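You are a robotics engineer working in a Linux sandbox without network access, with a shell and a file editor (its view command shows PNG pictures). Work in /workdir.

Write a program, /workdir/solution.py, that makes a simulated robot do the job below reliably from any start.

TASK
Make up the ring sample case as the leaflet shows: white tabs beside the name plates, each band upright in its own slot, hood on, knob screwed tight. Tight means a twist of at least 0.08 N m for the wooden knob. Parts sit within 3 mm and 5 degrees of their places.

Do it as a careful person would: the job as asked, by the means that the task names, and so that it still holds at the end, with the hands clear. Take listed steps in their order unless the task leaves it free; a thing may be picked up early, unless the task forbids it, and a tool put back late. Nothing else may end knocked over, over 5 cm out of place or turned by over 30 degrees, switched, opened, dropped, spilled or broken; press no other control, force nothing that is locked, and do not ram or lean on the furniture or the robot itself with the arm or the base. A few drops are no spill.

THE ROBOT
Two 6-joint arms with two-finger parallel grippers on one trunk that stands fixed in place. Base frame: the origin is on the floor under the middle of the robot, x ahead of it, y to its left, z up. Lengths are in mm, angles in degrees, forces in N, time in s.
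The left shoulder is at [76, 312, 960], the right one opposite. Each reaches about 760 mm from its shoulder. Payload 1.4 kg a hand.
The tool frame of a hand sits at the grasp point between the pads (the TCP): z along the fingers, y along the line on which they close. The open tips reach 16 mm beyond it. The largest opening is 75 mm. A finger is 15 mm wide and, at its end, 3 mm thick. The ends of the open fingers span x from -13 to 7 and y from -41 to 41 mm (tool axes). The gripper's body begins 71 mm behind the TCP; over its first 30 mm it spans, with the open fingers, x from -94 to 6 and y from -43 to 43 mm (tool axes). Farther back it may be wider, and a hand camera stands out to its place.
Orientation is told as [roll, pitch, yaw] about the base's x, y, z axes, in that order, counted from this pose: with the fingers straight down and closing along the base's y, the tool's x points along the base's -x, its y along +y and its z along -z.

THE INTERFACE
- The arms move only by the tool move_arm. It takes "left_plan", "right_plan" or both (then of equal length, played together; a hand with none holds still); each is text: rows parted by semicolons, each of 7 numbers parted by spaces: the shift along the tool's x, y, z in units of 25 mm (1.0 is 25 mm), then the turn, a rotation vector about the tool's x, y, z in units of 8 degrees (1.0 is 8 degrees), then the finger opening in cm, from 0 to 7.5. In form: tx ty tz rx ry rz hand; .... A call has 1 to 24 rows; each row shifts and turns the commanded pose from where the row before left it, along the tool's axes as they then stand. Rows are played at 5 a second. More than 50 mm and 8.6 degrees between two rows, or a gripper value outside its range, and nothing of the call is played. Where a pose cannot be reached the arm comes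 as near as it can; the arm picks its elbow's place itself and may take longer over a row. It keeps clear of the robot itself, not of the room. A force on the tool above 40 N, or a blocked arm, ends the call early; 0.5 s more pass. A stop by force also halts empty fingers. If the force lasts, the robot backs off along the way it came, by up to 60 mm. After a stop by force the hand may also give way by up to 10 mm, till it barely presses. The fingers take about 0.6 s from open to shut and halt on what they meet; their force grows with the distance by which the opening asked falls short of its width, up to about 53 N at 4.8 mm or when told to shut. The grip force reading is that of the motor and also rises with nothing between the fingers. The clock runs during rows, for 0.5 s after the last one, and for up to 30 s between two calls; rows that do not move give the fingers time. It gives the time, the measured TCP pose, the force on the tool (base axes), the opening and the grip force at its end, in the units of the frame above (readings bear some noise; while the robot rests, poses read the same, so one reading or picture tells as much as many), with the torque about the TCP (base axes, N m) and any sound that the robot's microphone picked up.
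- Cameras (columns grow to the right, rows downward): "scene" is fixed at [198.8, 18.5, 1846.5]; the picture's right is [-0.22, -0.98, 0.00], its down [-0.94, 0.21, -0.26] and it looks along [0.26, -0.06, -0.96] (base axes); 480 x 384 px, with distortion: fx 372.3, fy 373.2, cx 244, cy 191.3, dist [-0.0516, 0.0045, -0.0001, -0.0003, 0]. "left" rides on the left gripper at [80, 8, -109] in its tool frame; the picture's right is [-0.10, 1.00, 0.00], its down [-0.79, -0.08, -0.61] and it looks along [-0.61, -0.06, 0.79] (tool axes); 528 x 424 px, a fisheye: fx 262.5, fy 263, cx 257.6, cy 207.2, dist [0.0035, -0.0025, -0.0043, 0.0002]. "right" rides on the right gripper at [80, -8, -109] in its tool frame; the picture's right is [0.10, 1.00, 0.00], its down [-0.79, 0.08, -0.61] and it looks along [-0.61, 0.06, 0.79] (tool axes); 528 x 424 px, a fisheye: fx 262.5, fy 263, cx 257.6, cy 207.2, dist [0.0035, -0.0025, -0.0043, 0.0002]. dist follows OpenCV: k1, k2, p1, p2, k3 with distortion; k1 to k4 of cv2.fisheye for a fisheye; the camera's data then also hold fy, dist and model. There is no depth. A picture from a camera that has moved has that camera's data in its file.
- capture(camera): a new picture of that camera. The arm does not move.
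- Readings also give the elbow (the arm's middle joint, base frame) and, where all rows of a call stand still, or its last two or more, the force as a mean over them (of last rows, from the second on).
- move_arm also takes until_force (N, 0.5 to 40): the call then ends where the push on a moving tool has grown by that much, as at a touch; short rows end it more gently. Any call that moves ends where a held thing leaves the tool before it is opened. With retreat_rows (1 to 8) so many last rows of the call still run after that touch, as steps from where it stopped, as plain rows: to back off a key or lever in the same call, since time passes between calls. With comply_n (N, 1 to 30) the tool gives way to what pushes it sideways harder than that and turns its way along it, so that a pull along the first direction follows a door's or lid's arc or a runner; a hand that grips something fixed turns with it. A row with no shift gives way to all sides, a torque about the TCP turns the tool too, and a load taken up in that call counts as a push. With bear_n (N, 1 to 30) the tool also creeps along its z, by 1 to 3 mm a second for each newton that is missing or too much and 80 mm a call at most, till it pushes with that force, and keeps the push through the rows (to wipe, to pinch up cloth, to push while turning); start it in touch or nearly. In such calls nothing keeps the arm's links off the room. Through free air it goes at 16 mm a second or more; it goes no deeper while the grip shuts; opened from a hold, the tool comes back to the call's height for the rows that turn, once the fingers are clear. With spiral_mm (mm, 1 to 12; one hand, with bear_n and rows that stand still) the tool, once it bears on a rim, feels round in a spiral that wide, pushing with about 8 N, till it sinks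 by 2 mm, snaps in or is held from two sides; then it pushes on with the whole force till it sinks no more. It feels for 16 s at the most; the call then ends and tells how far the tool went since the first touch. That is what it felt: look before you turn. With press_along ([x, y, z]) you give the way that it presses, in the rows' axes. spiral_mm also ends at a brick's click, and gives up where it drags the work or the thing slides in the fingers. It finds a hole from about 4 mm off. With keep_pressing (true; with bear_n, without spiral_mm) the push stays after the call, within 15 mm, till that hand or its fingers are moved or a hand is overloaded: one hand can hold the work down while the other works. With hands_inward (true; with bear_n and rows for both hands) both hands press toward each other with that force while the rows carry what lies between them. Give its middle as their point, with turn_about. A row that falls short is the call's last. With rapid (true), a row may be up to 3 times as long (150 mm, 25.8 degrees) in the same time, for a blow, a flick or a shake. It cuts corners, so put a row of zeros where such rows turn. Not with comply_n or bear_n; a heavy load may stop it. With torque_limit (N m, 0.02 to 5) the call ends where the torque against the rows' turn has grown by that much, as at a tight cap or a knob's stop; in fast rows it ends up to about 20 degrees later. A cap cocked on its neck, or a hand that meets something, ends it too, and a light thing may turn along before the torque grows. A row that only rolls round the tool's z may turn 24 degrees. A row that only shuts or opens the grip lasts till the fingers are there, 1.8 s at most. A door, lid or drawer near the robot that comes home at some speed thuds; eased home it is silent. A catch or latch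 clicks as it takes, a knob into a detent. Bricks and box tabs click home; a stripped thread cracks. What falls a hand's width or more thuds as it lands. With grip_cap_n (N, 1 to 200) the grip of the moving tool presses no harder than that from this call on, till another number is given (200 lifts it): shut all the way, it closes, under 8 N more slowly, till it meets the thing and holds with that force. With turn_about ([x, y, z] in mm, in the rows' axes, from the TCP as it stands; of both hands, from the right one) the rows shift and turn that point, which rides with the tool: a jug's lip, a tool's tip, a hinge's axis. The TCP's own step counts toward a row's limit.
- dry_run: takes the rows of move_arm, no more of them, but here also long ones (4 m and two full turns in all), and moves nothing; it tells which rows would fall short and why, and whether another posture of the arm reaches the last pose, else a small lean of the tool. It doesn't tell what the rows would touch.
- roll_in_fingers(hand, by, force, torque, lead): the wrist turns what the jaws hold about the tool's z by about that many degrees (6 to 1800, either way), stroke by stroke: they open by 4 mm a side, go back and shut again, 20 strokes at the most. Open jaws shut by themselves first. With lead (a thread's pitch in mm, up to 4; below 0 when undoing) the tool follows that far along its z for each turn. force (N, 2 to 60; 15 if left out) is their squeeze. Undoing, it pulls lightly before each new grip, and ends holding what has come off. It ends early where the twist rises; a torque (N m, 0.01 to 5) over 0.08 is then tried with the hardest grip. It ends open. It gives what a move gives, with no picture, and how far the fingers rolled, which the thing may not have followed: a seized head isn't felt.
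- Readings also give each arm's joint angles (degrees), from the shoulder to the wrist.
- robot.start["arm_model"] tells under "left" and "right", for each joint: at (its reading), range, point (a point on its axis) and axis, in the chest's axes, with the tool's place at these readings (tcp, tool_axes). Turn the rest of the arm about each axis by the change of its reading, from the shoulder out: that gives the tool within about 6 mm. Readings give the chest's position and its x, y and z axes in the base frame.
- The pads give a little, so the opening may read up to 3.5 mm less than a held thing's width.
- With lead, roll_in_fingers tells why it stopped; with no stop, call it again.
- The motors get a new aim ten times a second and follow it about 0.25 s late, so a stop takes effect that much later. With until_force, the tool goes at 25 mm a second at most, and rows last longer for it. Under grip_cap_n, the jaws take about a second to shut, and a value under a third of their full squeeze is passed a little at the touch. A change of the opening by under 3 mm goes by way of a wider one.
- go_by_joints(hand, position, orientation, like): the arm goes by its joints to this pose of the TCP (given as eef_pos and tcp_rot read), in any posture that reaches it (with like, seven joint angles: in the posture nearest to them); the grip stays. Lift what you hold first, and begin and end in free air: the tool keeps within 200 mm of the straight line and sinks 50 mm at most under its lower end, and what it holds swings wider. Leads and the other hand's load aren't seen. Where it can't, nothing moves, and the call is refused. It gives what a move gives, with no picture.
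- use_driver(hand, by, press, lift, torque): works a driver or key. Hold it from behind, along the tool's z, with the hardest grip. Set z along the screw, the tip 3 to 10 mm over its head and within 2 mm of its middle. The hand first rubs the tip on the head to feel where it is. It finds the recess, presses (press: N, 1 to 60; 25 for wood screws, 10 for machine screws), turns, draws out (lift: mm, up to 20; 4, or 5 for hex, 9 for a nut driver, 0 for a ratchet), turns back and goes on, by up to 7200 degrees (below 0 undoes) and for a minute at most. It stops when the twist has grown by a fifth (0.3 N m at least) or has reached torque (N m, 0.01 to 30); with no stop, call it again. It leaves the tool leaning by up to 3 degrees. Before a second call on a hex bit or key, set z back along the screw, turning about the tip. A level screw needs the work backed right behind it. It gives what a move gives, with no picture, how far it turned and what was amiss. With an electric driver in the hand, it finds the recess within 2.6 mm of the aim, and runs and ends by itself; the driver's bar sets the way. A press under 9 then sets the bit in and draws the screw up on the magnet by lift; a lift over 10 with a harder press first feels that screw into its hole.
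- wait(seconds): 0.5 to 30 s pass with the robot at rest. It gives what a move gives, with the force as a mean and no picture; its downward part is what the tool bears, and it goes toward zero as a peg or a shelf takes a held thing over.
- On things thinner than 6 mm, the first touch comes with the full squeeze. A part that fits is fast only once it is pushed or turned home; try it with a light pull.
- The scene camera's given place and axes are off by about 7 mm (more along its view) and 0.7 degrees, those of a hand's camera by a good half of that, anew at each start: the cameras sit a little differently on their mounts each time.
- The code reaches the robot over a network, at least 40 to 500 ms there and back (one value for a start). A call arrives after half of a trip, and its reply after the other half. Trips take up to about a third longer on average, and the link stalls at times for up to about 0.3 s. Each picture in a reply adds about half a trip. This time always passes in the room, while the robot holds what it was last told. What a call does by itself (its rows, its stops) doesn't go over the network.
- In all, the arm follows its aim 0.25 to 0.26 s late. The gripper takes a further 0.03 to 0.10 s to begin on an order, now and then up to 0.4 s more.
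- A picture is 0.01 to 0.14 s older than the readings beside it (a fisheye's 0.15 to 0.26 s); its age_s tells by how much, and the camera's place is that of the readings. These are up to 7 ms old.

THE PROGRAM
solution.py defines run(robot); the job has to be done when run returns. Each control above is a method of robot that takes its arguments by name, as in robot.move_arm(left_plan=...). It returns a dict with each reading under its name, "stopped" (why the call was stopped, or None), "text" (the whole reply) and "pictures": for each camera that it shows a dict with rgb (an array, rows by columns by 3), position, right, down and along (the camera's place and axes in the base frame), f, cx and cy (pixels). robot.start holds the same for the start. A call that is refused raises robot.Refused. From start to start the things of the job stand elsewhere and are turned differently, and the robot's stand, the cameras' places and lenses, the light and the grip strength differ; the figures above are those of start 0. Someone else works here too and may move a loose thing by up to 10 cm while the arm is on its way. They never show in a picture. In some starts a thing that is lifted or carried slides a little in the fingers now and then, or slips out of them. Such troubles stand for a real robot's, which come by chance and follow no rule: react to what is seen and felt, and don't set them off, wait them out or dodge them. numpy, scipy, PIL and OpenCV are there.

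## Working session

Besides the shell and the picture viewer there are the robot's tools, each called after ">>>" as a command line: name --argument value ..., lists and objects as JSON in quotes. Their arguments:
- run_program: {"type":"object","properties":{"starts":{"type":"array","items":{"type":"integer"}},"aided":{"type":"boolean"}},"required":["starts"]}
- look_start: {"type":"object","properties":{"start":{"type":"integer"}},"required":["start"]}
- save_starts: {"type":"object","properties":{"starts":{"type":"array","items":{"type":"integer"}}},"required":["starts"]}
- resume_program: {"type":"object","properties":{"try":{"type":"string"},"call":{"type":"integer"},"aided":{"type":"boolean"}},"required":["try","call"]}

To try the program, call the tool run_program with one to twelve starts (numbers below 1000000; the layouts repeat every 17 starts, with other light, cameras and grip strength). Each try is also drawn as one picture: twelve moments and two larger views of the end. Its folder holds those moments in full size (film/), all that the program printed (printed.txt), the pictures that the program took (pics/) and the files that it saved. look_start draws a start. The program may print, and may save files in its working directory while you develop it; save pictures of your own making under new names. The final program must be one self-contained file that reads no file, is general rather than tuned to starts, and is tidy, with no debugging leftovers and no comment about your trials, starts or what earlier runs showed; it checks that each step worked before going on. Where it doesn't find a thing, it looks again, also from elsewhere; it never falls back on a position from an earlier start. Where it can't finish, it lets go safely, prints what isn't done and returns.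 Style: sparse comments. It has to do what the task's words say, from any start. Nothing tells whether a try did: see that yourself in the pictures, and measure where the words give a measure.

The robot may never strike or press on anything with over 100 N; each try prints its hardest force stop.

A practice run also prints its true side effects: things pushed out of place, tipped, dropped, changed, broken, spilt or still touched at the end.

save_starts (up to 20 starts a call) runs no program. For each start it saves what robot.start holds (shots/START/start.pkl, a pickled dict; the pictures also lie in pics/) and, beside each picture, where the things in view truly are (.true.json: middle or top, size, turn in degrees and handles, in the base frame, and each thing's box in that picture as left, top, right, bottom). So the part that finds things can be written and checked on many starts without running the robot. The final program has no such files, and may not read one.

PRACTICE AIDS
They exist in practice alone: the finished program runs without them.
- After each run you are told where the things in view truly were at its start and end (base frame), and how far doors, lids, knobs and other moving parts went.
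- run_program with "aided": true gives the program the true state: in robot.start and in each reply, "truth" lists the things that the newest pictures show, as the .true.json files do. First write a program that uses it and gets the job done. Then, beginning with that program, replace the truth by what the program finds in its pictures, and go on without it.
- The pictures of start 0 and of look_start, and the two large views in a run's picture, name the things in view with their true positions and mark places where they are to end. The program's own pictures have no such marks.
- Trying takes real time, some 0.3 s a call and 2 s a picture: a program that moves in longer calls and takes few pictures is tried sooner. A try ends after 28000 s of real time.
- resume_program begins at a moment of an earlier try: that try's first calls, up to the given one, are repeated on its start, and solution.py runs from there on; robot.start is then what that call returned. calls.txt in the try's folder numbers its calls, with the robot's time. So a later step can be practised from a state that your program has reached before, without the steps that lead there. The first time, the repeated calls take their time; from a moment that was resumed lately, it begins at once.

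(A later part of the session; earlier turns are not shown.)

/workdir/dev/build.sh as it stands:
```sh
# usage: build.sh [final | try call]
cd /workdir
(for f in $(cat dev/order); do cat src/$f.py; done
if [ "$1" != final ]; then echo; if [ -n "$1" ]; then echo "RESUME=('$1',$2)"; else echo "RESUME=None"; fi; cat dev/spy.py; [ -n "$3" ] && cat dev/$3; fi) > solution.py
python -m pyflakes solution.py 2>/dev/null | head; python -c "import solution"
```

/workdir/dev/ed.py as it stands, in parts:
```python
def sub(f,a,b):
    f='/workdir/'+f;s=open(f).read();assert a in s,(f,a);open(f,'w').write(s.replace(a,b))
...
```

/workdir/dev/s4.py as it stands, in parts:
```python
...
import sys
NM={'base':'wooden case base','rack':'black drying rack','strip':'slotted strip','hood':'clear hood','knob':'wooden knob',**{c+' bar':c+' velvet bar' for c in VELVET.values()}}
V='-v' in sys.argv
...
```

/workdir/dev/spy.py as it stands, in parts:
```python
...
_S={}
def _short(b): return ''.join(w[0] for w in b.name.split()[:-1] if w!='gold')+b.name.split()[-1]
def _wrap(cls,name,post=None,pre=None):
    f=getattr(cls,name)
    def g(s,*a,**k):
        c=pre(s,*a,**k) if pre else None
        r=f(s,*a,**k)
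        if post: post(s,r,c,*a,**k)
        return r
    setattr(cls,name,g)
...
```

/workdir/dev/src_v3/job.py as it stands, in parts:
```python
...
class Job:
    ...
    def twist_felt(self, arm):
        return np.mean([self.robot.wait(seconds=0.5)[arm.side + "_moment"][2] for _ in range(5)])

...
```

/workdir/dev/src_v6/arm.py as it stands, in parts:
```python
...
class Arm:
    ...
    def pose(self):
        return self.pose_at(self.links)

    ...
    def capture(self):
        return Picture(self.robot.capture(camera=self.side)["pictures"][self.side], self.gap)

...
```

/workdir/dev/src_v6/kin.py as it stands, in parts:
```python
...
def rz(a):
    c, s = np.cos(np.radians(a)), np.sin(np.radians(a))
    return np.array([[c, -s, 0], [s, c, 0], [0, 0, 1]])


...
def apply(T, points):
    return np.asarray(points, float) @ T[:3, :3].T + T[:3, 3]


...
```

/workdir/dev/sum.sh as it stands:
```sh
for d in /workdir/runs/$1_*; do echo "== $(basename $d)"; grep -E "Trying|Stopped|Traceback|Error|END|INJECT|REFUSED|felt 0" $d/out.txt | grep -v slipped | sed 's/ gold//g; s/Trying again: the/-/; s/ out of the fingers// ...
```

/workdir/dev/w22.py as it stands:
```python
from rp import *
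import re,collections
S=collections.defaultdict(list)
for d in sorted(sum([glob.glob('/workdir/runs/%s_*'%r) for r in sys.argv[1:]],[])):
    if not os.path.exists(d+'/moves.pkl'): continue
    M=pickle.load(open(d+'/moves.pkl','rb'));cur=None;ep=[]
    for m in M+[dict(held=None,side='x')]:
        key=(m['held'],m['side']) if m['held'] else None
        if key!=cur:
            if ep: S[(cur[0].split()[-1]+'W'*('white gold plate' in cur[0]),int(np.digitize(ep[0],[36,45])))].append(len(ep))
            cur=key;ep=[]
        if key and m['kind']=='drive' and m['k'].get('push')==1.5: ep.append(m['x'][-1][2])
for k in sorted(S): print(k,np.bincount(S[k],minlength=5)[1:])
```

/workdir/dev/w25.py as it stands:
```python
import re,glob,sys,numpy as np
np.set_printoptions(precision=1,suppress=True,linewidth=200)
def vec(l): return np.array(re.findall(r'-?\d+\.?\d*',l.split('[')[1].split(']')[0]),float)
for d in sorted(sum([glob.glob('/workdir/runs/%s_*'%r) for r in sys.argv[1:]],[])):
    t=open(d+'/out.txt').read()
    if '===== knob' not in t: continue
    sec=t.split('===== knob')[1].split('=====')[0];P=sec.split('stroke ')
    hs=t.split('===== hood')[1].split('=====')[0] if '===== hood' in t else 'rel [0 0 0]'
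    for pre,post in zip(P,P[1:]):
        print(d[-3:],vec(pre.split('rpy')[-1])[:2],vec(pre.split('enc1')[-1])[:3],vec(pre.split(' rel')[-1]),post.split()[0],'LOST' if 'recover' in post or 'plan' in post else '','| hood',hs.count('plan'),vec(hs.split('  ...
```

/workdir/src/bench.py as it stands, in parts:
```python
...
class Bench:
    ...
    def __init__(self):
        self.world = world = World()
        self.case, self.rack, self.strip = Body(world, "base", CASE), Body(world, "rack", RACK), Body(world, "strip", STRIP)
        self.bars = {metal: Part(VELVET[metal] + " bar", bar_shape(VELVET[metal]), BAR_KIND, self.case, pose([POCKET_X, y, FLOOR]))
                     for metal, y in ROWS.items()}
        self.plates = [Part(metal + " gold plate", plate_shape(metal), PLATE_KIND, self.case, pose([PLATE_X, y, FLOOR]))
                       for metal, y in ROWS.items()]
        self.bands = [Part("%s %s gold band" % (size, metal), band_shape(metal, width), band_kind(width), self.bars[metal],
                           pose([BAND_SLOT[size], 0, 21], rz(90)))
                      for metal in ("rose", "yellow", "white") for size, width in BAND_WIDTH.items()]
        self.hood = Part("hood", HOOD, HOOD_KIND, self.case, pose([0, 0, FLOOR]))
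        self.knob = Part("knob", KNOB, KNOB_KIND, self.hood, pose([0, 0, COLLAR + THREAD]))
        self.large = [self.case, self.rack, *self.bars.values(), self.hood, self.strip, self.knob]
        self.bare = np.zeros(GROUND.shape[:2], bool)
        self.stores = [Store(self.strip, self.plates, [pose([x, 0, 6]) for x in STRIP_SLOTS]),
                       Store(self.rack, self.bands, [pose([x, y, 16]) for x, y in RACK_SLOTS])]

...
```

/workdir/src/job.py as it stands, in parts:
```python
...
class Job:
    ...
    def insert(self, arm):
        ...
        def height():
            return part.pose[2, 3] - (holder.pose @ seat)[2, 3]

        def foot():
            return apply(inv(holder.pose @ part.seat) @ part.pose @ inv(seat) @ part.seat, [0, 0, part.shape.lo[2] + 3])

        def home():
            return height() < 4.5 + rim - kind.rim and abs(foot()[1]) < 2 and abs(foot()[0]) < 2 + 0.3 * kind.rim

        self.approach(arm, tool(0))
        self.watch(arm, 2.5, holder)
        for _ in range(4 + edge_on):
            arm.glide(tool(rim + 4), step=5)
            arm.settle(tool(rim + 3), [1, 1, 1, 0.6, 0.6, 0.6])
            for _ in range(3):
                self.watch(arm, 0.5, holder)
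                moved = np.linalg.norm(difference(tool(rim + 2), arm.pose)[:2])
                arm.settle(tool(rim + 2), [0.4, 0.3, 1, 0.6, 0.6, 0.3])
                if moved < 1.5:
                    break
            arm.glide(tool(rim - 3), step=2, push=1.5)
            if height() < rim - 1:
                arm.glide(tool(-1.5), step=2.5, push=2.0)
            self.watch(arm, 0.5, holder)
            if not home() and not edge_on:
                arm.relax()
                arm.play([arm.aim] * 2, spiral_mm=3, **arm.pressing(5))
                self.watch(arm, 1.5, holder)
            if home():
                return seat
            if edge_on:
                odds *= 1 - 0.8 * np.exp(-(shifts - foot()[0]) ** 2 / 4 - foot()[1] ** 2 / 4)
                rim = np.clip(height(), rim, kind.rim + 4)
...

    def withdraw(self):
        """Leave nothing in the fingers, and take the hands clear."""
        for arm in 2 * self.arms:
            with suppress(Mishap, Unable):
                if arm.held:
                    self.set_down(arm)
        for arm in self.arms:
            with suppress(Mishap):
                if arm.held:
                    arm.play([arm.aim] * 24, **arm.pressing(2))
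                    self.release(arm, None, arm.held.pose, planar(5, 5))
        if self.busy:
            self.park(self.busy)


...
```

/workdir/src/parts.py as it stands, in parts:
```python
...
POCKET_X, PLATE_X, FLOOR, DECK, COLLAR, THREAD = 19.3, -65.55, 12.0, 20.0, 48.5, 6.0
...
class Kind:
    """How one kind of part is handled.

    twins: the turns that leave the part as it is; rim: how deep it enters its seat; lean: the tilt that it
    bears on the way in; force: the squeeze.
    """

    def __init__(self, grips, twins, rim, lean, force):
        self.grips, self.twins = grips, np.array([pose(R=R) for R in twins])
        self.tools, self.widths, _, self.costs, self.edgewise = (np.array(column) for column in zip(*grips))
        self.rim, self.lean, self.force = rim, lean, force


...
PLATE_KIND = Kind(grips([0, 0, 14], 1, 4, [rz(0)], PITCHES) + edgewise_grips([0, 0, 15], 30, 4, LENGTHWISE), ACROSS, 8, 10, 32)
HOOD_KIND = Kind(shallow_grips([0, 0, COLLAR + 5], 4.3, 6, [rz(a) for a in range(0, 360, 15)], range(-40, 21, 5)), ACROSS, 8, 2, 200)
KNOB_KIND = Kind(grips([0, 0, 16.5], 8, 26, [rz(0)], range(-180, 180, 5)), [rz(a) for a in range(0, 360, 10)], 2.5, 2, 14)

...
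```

```bash
cd /workdir/dev; python - <<'E'
from ed import *
sub('src/parts.py','''    bears on the way in; force: the squeeze.
''','''    bears on the way in; force: the squeeze; proud: how far above its seat it may seem to be when it is in.
''')
sub('src/parts.py',"rim, lean, force):","rim, lean, force, proud=4.5):")
sub('src/parts.py',"self.rim, self.lean, self.force = rim, lean, force","self.rim, self.lean, self.force, self.proud = rim, lean, force, proud")
sub('src/parts.py',"2.5, 2, 14)","2.5, 2, 14, 0.4)")
sub('src/job.py',"height() < 4.5 + rim","height() < kind.proud + rim")
sub('src/job.py',"if not home() and not edge_on:","if not home() and kind not in (PLATE_KIND, KNOB_KIND):")
sub('src/job.py',"range(4 + edge_on)","range(5)")
sub('src/bench.py',"HOOD_KIND, self.case, pose([0, 0, FLOOR]))","HOOD_KIND, self.case, pose([0, 0, FLOOR + 1.2]))")
E
cat > x_end.py <<'E'

# harness: prints the truth relative to the case before the hood goes on and at the end
def _truth(s,tag):
    T={}
    for c in ('left','right','scene'):
        for x in _S['r'].r.capture(camera=c).get('truth',[]): T[x['name']]=x
    b=T.get('wooden case base')
    if not b: return
    for p in s.bench.world.bodies:
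        x=next((x for n,x in T.items() if n.replace(' name','').replace(' velvet','').replace('clear ','').replace('wooden ','')==p.name),None)
        if x and isinstance(p,Part):
            seat=p.seat if p.holder is s.bench.case else p.holder.seat@p.seat
            print('TRUTH',tag,_short(p),rz(-b['yaw'])@(np.array(x['centre'])-b['centre'])+[0,0,10]-apply(seat,p.shape.middle),(x['yaw']-b['yaw']+45)%90-45,x['tilt'])
_wrap(Job,'withdraw',lambda s,r,c:_truth(s,'end'),lambda s:_truth(s,'pre'))
E
sh build.sh "" "" x_end.py
```

```text
(no output)
```

>>> run_program --starts '[165,166,167,168,169,171]' --aided true

```text
start 165: the program ran to its end; ended at 1799 s after 884 calls; force stops 0; side effects: none; picture: runs/040_start165/film.png
truly, at the start (base frame, mm): wooden case base middle [440.0, -23.0, 750.0], turned 164.0 degrees; blue velvet bar middle [331.0, 240.0, 750.0], turned -90.0 degrees; rose gold name plate middle [479.0, -332.0, 760.0], turned -124.0 degrees; narrow rose gold band middle [400.0, 241.0, 756.0], turned -96.0 degrees; medium rose gold band middle [490.0, 290.0, 756.0], turned -96.0 degrees; wide rose gold band middle [436.0, 179.0, 756.0], turned -96.0 degrees; red velvet bar middle [259.0, 176.0, 750.0], turned 95.0 degrees; yellow gold name plate middle [533.0, -253.0, 760.0], turned -124.0 degrees; medium yellow gold band middle [442.0, 236.0, 756.0], turned -96.0 degrees; wide yellow gold band middle [406.0, 298.0, 756.0], turned -96.0 degrees; green velvet bar middle [250.0, 31.0, 750.0], turned -85.0 degrees; white gold name plate middle [506.0, -292.0, 760.0], turned -124.0 degrees; narrow white gold band middle [448.0, 294.0, 756.0], turned -96.0 degrees; medium white gold band middle [395.0, 183.0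, 756.0], turned -96.0 degrees; wide white gold band middle [484.0, 232.0, 756.0], turned -96.0 degrees; clear hood middle [303.0, -300.0, 768.0], turned -95.0 degrees
truly, at the end (base frame, mm): wooden case base middle [440.0, -22.0, 750.0], turned 164.0 degrees; blue velvet bar middle [434.0, 29.0, 762.0], turned 163.0 degrees; rose gold name plate middle [516.0, 5.0, 766.0], turned 164.0 degrees; narrow rose gold band middle [472.0, 16.0, 773.0], turned -107.0 degrees; medium rose gold band middle [434.0, 28.0, 774.0], turned -107.0 degrees; wide rose gold band middle [395.0, 40.0, 774.0], turned -107.0 degrees; red velvet bar middle [421.0, -17.0, 762.0], turned 164.0 degrees; yellow gold name plate middle [501.0, -41.0, 766.0], turned 164.0 degrees; green velvet bar middle [407.0, -61.0, 762.0], turned 164.0 degrees; white gold name plate middle [488.0, -86.0, 766.0], turned 164.0 degrees; narrow white gold band middle [446.0, -72.0, 774.0], turned -106.0 degrees; medium white gold band middle [407.0, -62.0, 774.0], turned -106.0 degrees; wide white gold band middle [369.0, -51.0, 774.0], turned 74.0 degrees; clear hood middle [440.0, -22.0, 780.0], turned -17.0 degrees; wooden knob middle [440.0, -22.0, 812.0], turned -142.0 degrees; pink box middle [308.0, -560.0, 752.0], turned -96.0 degrees

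start 166: the program ran to its end; ended at 1838 s after 835 calls; force stops 0; side effects: none; picture: runs/040_start166/film.png
truly, at the start (base frame, mm): wooden case base middle [438.0, -14.0, 750.0], turned -89.0 degrees; blue velvet bar middle [376.0, 375.0, 750.0], turned 10.0 degrees; rose gold name plate middle [459.0, -357.0, 760.0], turned -105.0 degrees; narrow rose gold band middle [440.0, 192.0, 756.0], turned -87.0 degrees; medium rose gold band middle [522.0, 254.0, 756.0], turned -87.0 degrees; wide rose gold band middle [485.0, 136.0, 756.0], turned -87.0 degrees; red velvet bar middle [275.0, 245.0, 750.0], turned 156.0 degrees; yellow gold name plate middle [484.0, -264.0, 760.0], turned -105.0 degrees; medium yellow gold band middle [482.0, 194.0, 756.0], turned -87.0 degrees; wide yellow gold band middle [438.0, 250.0, 756.0], turned -87.0 degrees; green velvet bar middle [378.0, 209.0, 750.0], turned -95.0 degrees; white gold name plate middle [472.0, -310.0, 760.0], turned -105.0 degrees; narrow white gold band middle [480.0, 252.0, 756.0], turned -87.0 degrees; medium white gold band middle [443.0, 134.0, 756.0], turned -87.0 degrees; wide white gold band middle [524.0, 196.0, 756.0], turned -87.0 degrees; clear hood middle [338.0, -255.0, 768.0], turned -89.0 degrees
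truly, at the end (base frame, mm): wooden case base middle [439.0, -14.0, 750.0], turned -89.0 degrees; blue velvet bar middle [392.0, -33.0, 762.0], turned -89.0 degrees; rose gold name plate middle [390.0, 51.0, 766.0], turned 91.0 degrees; wide rose gold band middle [392.0, -73.0, 774.0], turned 1.0 degrees; red velvet bar middle [439.0, -32.0, 762.0], turned -89.0 degrees; yellow gold name plate middle [437.0, 51.0, 766.0], turned -89.0 degrees; wide yellow gold band middle [440.0, -72.0, 773.0], turned 1.0 degrees; green velvet bar middle [487.0, -32.0, 762.0], turned -89.0 degrees; white gold name plate middle [484.0, 53.0, 766.0], turned -89.0 degrees; narrow white gold band middle [485.0, 8.0, 773.0], turned 1.0 degrees; wide white gold band middle [487.0, -73.0, 773.0], turned 2.0 degrees; clear hood middle [439.0, -14.0, 780.0], turned -89.0 degrees; wooden knob middle [439.0, -14.0, 812.0], turned -126.0 degrees; pink box middle [308.0, -560.0, 752.0], turned -96.0 degrees; teal box middle [398.0, -540.0, 752.0], turned -87.0 degrees; mailer left inner wall middle [337.0, -687.0, 741.0], turned to 0.0 degrees (shut 90.0, open 0.0)
truly, parts that move: mailer left inner wall turns from 90 (shut) to 0 (open) degrees: 0 at the start, 0 to 0 on the way, 0 at the end; mailer left wall top turns from 90 (shut) to 0 (open) degrees: 0 at the start, 0 to 0 on the way, 0 at the end

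start 167: the program ran to its end; ended at 1501 s after 835 calls; force stops 0; side effects: none; picture: runs/040_start167/film.png
truly, at the start (base frame, mm): wooden case base middle [401.0, -3.0, 750.0], turned -180.0 degrees; blue velvet bar middle [258.0, 62.0, 750.0], turned 88.0 degrees; rose gold name plate middle [480.0, -310.0, 760.0], turned -86.0 degrees; narrow rose gold band middle [415.0, 236.0, 756.0], turned -92.0 degrees; medium rose gold band middle [501.0, 290.0, 756.0], turned -92.0 degrees; wide rose gold band middle [455.0, 176.0, 756.0], turned -92.0 degrees; red velvet bar middle [249.0, 348.0, 750.0], turned -176.0 degrees; yellow gold name plate middle [472.0, -215.0, 760.0], turned -86.0 degrees; medium yellow gold band middle [457.0, 234.0, 756.0], turned -92.0 degrees; wide yellow gold band middle [417.0, 294.0, 756.0], turned -92.0 degrees; green velvet bar middle [317.0, 241.0, 750.0], turned -90.0 degrees; white gold name plate middle [476.0, -262.0, 760.0], turned -86.0 degrees; medium white gold band middle [413.0, 178.0, 756.0], turned -92.0 degrees; wide white gold band middle [499.0, 232.0, 756.0], turned -92.0 degrees; clear hood middle [293.0, -314.0, 768.0], turned -75.0 degrees; wooden knob middle [468.0, -140.0, 752.0], turned -146.0 degrees
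truly, at the end (base frame, mm): wooden case base middle [401.0, -3.0, 750.0], turned -180.0 degrees; blue velvet bar middle [382.0, 45.0, 762.0], turned -180.0 degrees; rose gold name plate middle [466.0, 44.0, 766.0], turned 0.0 degrees; narrow rose gold band middle [421.0, 46.0, 773.0], turned -90.0 degrees; medium rose gold band middle [382.0, 46.0, 773.0], turned -90.0 degrees; wide rose gold band middle [341.0, 44.0, 774.0], turned -90.0 degrees; red velvet bar middle [383.0, -4.0, 762.0], turned -180.0 degrees; yellow gold name plate middle [466.0, -3.0, 766.0], turned -180.0 degrees; narrow yellow gold band middle [424.0, -4.0, 773.0], turned -90.0 degrees; wide yellow gold band middle [343.0, -4.0, 774.0], turned -90.0 degrees; green velvet bar middle [382.0, -49.0, 762.0], turned -180.0 degrees; white gold name plate middle [467.0, -50.0, 766.0], turned -1.0 degrees; narrow white gold band middle [422.0, -49.0, 774.0], turned -90.0 degrees; medium white gold band middle [382.0, -50.0, 774.0], turned -90.0 degrees; wide white gold band middle [342.0, -48.0, 773.0], turned -90.0 degrees; clear hood middle [401.0, -3.0, 780.0], turned -1.0 degrees

start 168: the program ran to its end; ended at 1451 s after 800 calls; force stops 0; side effects: none; picture: runs/040_start168/film.png
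truly, at the start (base frame, mm): wooden case base middle [359.0, -68.0, 750.0], turned 146.0 degrees; blue velvet bar middle [523.0, -73.0, 750.0], turned 89.0 degrees; rose gold name plate middle [490.0, -411.0, 760.0], turned -117.0 degrees; medium rose gold band middle [540.0, 230.0, 756.0], turned -92.0 degrees; wide rose gold band middle [493.0, 116.0, 756.0], turned -92.0 degrees; red velvet bar middle [304.0, 259.0, 750.0], turned 167.0 degrees; yellow gold name plate middle [534.0, -326.0, 760.0], turned -117.0 degrees; medium yellow gold band middle [496.0, 174.0, 756.0], turned -92.0 degrees; wide yellow gold band middle [456.0, 234.0, 756.0], turned -92.0 degrees; green velvet bar middle [379.0, 140.0, 750.0], turned -94.0 degrees; white gold name plate middle [512.0, -368.0, 760.0], turned -117.0 degrees; medium white gold band middle [451.0, 118.0, 756.0], turned -92.0 degrees; wide white gold band middle [538.0, 173.0, 756.0], turned -92.0 degrees; clear hood middle [339.0, -305.0, 768.0], turned -90.0 degrees; wooden knob middle [459.0, -261.0, 752.0], turned -80.0 degrees; black drying rack middle [496.0, 174.0, 747.0], turned -92.0 degrees
truly, at the end (base frame, mm): wooden case base middle [359.0, -68.0, 750.0], turned 146.0 degrees; blue velvet bar middle [370.0, -18.0, 762.0], turned 146.0 degrees; rose gold name plate middle [440.0, -67.0, 766.0], turned -34.0 degrees; medium rose gold band middle [370.0, -17.0, 774.0], turned 56.0 degrees; wide rose gold band middle [336.0, 4.0, 773.0], turned 56.0 degrees; red velvet bar middle [343.0, -56.0, 762.0], turned 146.0 degrees; yellow gold name plate middle [413.0, -105.0, 766.0], turned 145.0 degrees; wide yellow gold band middle [310.0, -34.0, 774.0], turned -124.0 degrees; green velvet bar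 middle [317.0, -96.0, 762.0], turned 145.0 degrees; white gold name plate middle [387.0, -144.0, 766.0], turned 145.0 degrees; narrow white gold band middle [350.0, -117.0, 774.0], turned -124.0 degrees; clear hood middle [359.0, -68.0, 780.0], turned -35.0 degrees; wooden knob middle [359.0, -68.0, 812.0], turned 43.0 degrees; pink box middle [308.0, -610.0, 752.0], turned -96.0 degrees; teal box middle [398.0, -590.0, 752.0], turned -87.0 degrees; mailer left inner wall middle [337.0, -737.0, 741.0], turned to 0.0 degrees (shut 90.0, open 0.0)
truly, parts that move: mailer left inner wall turns from 90 (shut) to 0 (open) degrees: 0 at the start, 0 to 0 on the way, 0 at the end

start 169: the program ran to its end; ended at 2303 s after 1158 calls; force stops 0; side effects: none; picture: runs/040_start169/film.png
truly, at the start (base frame, mm): wooden case base middle [451.0, 38.0, 750.0], turned -6.0 degrees; blue velvet bar middle [338.0, 395.0, 750.0], turned 107.0 degrees; rose gold name plate middle [495.0, -318.0, 760.0], turned -84.0 degrees; narrow rose gold band middle [448.0, 248.0, 756.0], turned -88.0 degrees; medium rose gold band middle [530.0, 308.0, 756.0], turned -88.0 degrees; wide rose gold band middle [492.0, 191.0, 756.0], turned -88.0 degrees; red velvet bar middle [239.0, 240.0, 750.0], turned 95.0 degrees; yellow gold name plate middle [485.0, -223.0, 760.0], turned -84.0 degrees; medium yellow gold band middle [490.0, 249.0, 756.0], turned -88.0 degrees; wide yellow gold band middle [446.0, 306.0, 756.0], turned -88.0 degrees; green velvet bar middle [335.0, 211.0, 750.0], turned 150.0 degrees; white gold name plate middle [490.0, -270.0, 760.0], turned -84.0 degrees; medium white gold band middle [450.0, 190.0, 756.0], turned -88.0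 degrees; wide white gold band middle [532.0, 250.0, 756.0], turned -88.0 degrees; clear hood middle [342.0, -238.0, 768.0], turned -84.0 degrees; wooden knob middle [467.0, -138.0, 752.0], turned -104.0 degrees
truly, at the end (base frame, mm): wooden case base middle [451.0, 38.0, 750.0], turned -6.0 degrees; blue velvet bar middle [464.0, -10.0, 762.0], turned -6.0 degrees; rose gold name plate middle [381.0, -2.0, 766.0], turned -7.0 degrees; medium rose gold band middle [464.0, -11.0, 774.0], turned -96.0 degrees; wide rose gold band middle [504.0, -16.0, 774.0], turned -96.0 degrees; red velvet bar middle [470.0, 35.0, 762.0], turned -6.0 degrees; yellow gold name plate middle [387.0, 45.0, 766.0], turned -6.0 degrees; wide yellow gold band middle [510.0, 30.0, 774.0], turned -96.0 degrees; green velvet bar middle [475.0, 83.0, 762.0], turned -6.0 degrees; white gold name plate middle [391.0, 91.0, 766.0], turned 174.0 degrees; narrow white gold band middle [435.0, 86.0, 774.0], turned -96.0 degrees; medium white gold band middle [474.0, 83.0, 774.0], turned 84.0 degrees; wide white gold band middle [514.0, 78.0, 774.0], turned -95.0 degrees; clear hood middle [451.0, 38.0, 780.0], turned -7.0 degrees; wooden knob middle [451.0, 38.0, 812.0], turned 120.0 degrees; pink box middle [308.0, -510.0, 752.0], turned -96.0 degrees
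truly, parts that move: mailer left inner wall turns from 90 (shut) to 0 (open) degrees: 0 at the start, 0 to 0 on the way, 0 at the end; mailer left wall top turns from 90 (shut) to 0 (open) degrees: 0 at the start, 0 to 0 on the way, 0 at the end

start 171: the program ran to its end; ended at 1926 s after 959 calls; force stops 0; side effects: none; picture: runs/040_start171/film.png
truly, at the start (base frame, mm): wooden case base middle [486.0, -14.0, 750.0], turned -80.0 degrees; blue velvet bar middle [372.0, 229.0, 750.0], turned 73.0 degrees; rose gold name plate middle [571.0, -374.0, 760.0], turned -86.0 degrees; narrow rose gold band middle [493.0, 200.0, 756.0], turned -89.0 degrees; medium rose gold band middle [576.0, 259.0, 756.0], turned -89.0 degrees; wide rose gold band middle [536.0, 143.0, 756.0], turned -89.0 degrees; red velvet bar middle [279.0, 161.0, 750.0], turned 90.0 degrees; yellow gold name plate middle [565.0, -278.0, 760.0], turned -86.0 degrees; narrow yellow gold band middle [578.0, 143.0, 756.0], turned -89.0 degrees; medium yellow gold band middle [535.0, 201.0, 756.0], turned -89.0 degrees; wide yellow gold band middle [492.0, 258.0, 756.0], turned -89.0 degrees; green velvet bar middle [714.0, 243.0, 750.0], turned 136.0 degrees; white gold name plate middle [568.0, -326.0, 760.0], turned -86.0 degrees; narrow white gold band middle [534.0, 259.0, 756.0], turned -89.0 degrees; medium white gold band middle [494.0, 142.0, 756.0], turned -89.0 degrees; wide white gold band middle [577.0, 201.0, 756.0], turned -89.0 degrees
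truly, at the end (base frame, mm): wooden case base middle [488.0, -14.0, 750.0], turned -80.0 degrees; blue velvet bar middle [445.0, -41.0, 762.0], turned -80.0 degrees; rose gold name plate middle [430.0, 41.0, 766.0], turned 99.0 degrees; medium rose gold band middle [444.0, -41.0, 773.0], turned -170.0 degrees; wide rose gold band middle [451.0, -81.0, 774.0], turned 10.0 degrees; red velvet bar middle [491.0, -33.0, 762.0], turned -80.0 degrees; yellow gold name plate middle [477.0, 49.0, 766.0], turned 99.0 degrees; narrow yellow gold band middle [483.0, 5.0, 773.0], turned -170.0 degrees; medium yellow gold band middle [491.0, -34.0, 774.0], turned -170.0 degrees; wide yellow gold band middle [498.0, -73.0, 774.0], turned 10.0 degrees; green velvet bar middle [538.0, -25.0, 762.0], turned -80.0 degrees; white gold name plate middle [523.0, 57.0, 766.0], turned 99.0 degrees; narrow white gold band middle [530.0, 14.0, 774.0], turned 9.0 degrees; medium white gold band middle [538.0, -25.0, 774.0], turned 10.0 degrees; wide white gold band middle [545.0, -64.0, 773.0], turned -170.0 degrees; clear hood middle [488.0, -15.0, 780.0], turned -81.0 degrees
```

```bash
cd /workdir/dev; sh sum.sh 040 500; python w25.py 040 | sed 's/  */ /g'; python w22.py 040; for d in ../runs/040_*; do grep TRUTH $d/out.txt | awk '{k=$3; $1=$2=""; a[k]=$0} END{for(k in a) printf "%s;",a[k]; print ""}' | sed 's/  */ /g; s/\[ /[/g; s/band//g'; done; grep -h perch ../runs/040_*/out.txt | tr -d "'" | tr '\n' ' '
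```

```text
== 040_start165
- fingers felt 5.6 mm instead of the wide white band;felt 0.065;felt 0.410;felt 0.425;END 878 cpu 137;

== 040_start166
felt 0.050;felt 0.212;felt 0.217;END 829 cpu 120;

== 040_start167
- blue bar was not where it had been;felt 0.065;felt 0.230;felt 0.213;END 829 cpu 95;

== 040_start168
felt 0.073;felt 0.338;felt 0.348;END 794 cpu 63;

== 040_start169
- fingers felt 5.6 mm instead of the wide white band;felt 0.152;felt 0.235;felt 0.203;END 1152 cpu 177;

== 040_start171
- fingers felt 5.6 mm instead of the wide white band;felt 0.288;felt 0.280;END 953 cpu 81;

165 [0. 0.] [-1.2 0.5 -1.7] [-0.4 0.3 -1.3 -0.9 -1.3 0.1] 208 | hood 2 0.4
166 [0. 0.] [ 0.1 -1. -1.9] [-0.3 -1. -1.6 -0.3 0.1 0.1] 212 | hood 1 0.6
167 [0. 0.] [-0.4 -0.4 -1.4] [-0.2 -0.4 -1.2 -0.5 -0.1 -0.3] 196 | hood 1 0.6
168 [0. 0.] [-0.2 1. -1.4] [-0.3 0.9 -1.4 -0.4 0.1 -0.1] 108 | hood 1 0.2
169 [0. 0.] [-0.6 0.6 -1.8] [-0.4 0.3 -0.9 -0.1 -0.2 -0. ] 16 | hood 1 0.4
171 [0. 5.] [-1.1 -0.8 -1.8] [-0.6 -0.5 -2. 0.1 -1.8 0.2] 12 | hood 1 0.9
('band', 0) [1 0 0 0]
('band', 1) [1 0 0 0]
('band', 2) [52  2  1  0]
('bar', 0) [1 0 0 0]
('bar', 1) [3 0 0 0]
('bar', 2) [13  1  0  0]
('hood', 0) [0 1 0 0]
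('hood', 1) [1 0 0 0]
('hood', 2) [4 0 0 0]
('knob', 2) [6 0 0 0]
('plate', 2) [10  1  1  0]
('plateW', 0) [1 0 0 0]
('plateW', 1) [1 0 0 0]
('plateW', 2) [4 0 0 0]
 yplate [1.7 1.5 0. ] 0.0 0; wplate [1.8 0.8 0. ] 0.0 0; ww [1. -0.1 1. ] 0.0 90; gbar [1.7 -0.9 0. ] 0.0 0; wy [0.9 0.6 1. ] -1.0 90; bbar [0.5 0.1 0. ] -1.0 0; ny [1.1 -0.4 1. ] 0.0 90; rbar [0.3 0.4 0. ] 0.0 0; knob [0. 0. -7.7] -36.0 0; nw [1.2 -1.1 1. ] 0.0 90; wr [1. 0.3 1. ] -1.0 90; hood [0. 0. -1.7] -1.0 0; my [1.3 0.7 1. ] -1.0 90; nr [0.4 2.2 0. ] -1.0 90; mw [1.4 0. 1. ] 0.0 90; mr [0.2 1.1 1. ] -1.0 90; rplate [-0.1 0.6 0. ] 0.0 0;
 yplate [0.5 -0.9 0. ] 0.0 0; wplate [-0.7 -1.3 0. ] 0.0 0; ww [0.5 -0.5 0. ] 1.0 90; gbar [-0.5 0.2 0. ] 0.0 0; wy [-1.3 -0. 0. ] 0.0 90; bbar [-1.1 0.2 0. ] 0.0 0; ny [-1.3 -0.6 1. ] 0.0 90; rbar [-1.3 -0.3 0. ] 0.0 0; knob [0. 0. -7.7] -37.0 0; nw [-0.5 -1.1 0. ] 0.0 90; wr [-1.1 -0.5 1. ] 0.0 90; hood [0. 0. -1.7] 0.0 0; my [-1.3 -0.3 1. ] 0.0 90; nr [-1.2 -1.1 0. ] 0.0 90; mw [0.5 -0.8 0. ] 0.0 90; mr [-1.1 1.2 0. ] 0.0 90; rplate [-0.3 -0.4 0. ] 0.0 0;
 yplate [0.5 0. 0. ] 0.0 0; wplate [-0.5 -0.5 0. ] -1.0 0; ww [-0.3 -2.5 0. ] 0.0 90; gbar [-0.3 -1.5 0. ] 0.0 0; wy [-1.3 1. 1. ] 0.0 90; bbar [-0.3 -0.5 0. ] 0.0 0; ny [-2.3 1. 0. ] 0.0 90; rbar [-1.3 1. 0. ] 0.0 0; knob [0. 0. -7.7] -29.0 0; nw [-0.3 -1.5 1. ] 0.0 90; wr [0.7 0.5 1. ] 0.0 90; hood [0. 0. -1.7] -1.0 0; my [-2.3 1. 0. ] 0.0 90; nr [0.7 -1.5 0. ] 0.0 90; mw [-0.3 -0.5 1. ] 0.0 90; mr [-0.3 -1.5 0. ] 0.0 90; rplate [0.5 0.5 0. ] 0.0 0;
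 yplate [0.1 0.5 0. ] -1.0 0; wplate [-0.2 -0.2 0. ] -1.0 0; ww [0.9 -0.9 1. ] 0.0 90; gbar [-0.1 -0.8 0. ] -1.0 0; wy [0.3 -0.8 1. ] 0.0 90; bbar [-0.5 -0.1 0. ] 0.0 0; ny [0.2 -1.8 1. ] -1.0 90; rbar [0.7 -1. 0. ] 0.0 0; knob [0. 0. -7.7] -13.0 0; nw [0.8 -1.8 1. ] 0.0 90; wr [0. 0.7 0. ] 0.0 90; hood [0. 0. -1.7] -1.0 0; nr [-0.1 -0.3 0. ] -1.0 90; mw [-0.1 -0.8 1. ] 0.0 90; mr [0.1 -0.9 1. ] 0.0 90; rplate [-1. 1.4 0. ] 0.0 0;
 yplate [1.2 0.3 0. ] 0.0 0; wplate [0.3 -1.1 0. ] 0.0 0; ww [-0.8 -1.1 1. ] 1.0 90; gbar [-0.1 -0.2 0. ] 0.0 0; wy [0.2 -1.8 1. ] 0.0 90; bbar [-1.4 1.1 0. ] 0.0 0; rbar [-0.1 -1. 0. ] 0.0 0; knob [0. 0. -7.7] 36.0 0; nw [-0.2 -1.4 1. ] 0.0 90; wr [-0.9 -0.7 1. ] 0.0 90; hood [0. 0. -1.7] -1.0 0; my [0. -2. 1.] 0.0 90; nr [-1.7 1.9 1. ] 0.0 90; mw [-1.1 -0.3 1. ] 0.0 90; mr [-1.2 0.1 1. ] 0.0 90; rplate [0.1 0.4 0. ] -1.0 0;
 yplate [1.6 0.1 0. ] -1.0 0; wplate [1.7 -0.7 0. ] -1.0 0; ww [-0.2 -0. 0. ] 0.0 90; gbar [0.2 -0.2 0. ] 0.0 0; wy [0.5 -0.4 1. ] 0.0 90; bbar [-0.2 0.5 0. ] 0.0 0; ny [1.1 -1.6 0. ] 0.0 90; rbar [-0.1 -0.3 0. ] 0.0 0; nw [0.4 -1.3 1. ] -1.0 90; wr [0.3 -0.6 1. ] 0.0 90; hood [1. -0.2 -1.7] -1.0 0; my [0.9 -0.5 1. ] 0.0 90; nr [0.4 1.3 0. ] 0.0 90; mw [0.2 -0.2 1. ] 0.0 90; mr [-0.4 -0.5 0. ] 0.0 90; rplate [1.3 -0.1 0. ] -1.0 0;
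   perch False [0.58, 0.23, 0.18, 0.18, 0.19]    perch False [0.42, 0.18, 0.20, 0.23, 0.14]    perch False [0.59, 0.34, 0.22, 0.23, 0.19]    perch False [0.41, 0.15, 0.12, 0.17, 0.16]    perch False [0.54, 0.21, 0.26, 0.13, 0.16]    perch False [0.48, 0.28, 0.23, 0.16, 0.18]    perch False [0.65, 0.21, 0.22, 0.21, 0.19]    perch False [0.53, 0.25, 0.29, 0.24, 0.19]    perch False [0.58, 0.25, 0.27, 0.22, 0.20]    perch False [0.54, 0.24, 0.18, 0.20, 0.17]    perch False [0.60, 0.17, 0.19, 0.16, 0.17]    perch False [0.42, 0.15, 0.24, 0.17, 0.21]    perch False [0.34, 0.20, 0.19, 0.20, 0.21]    perch False [0.52, 0.22, 0.23, 0.21, 0.22]    perch False [0.70, 0.24, 0.28, 0.25, 0.21]    perch False [0.70, 0.16, 0.22, 0.16, 0.21]    perch False [0.33, 0.12, 0.14, 0.14, 0.15]    perch False [0.62, 0.25, 0.22, 0.15, 0.18]    perch False [0.52, 0.19, 0.27, 0.19, 0.18] 
```

```bash
cd /workdir/dev; rm -rf src_v6; cp -r ../src src_v6; sh build.sh; df -h /workdir | tail -1
```

```text
/dev/vda        252G   13G   69G  15% /
```

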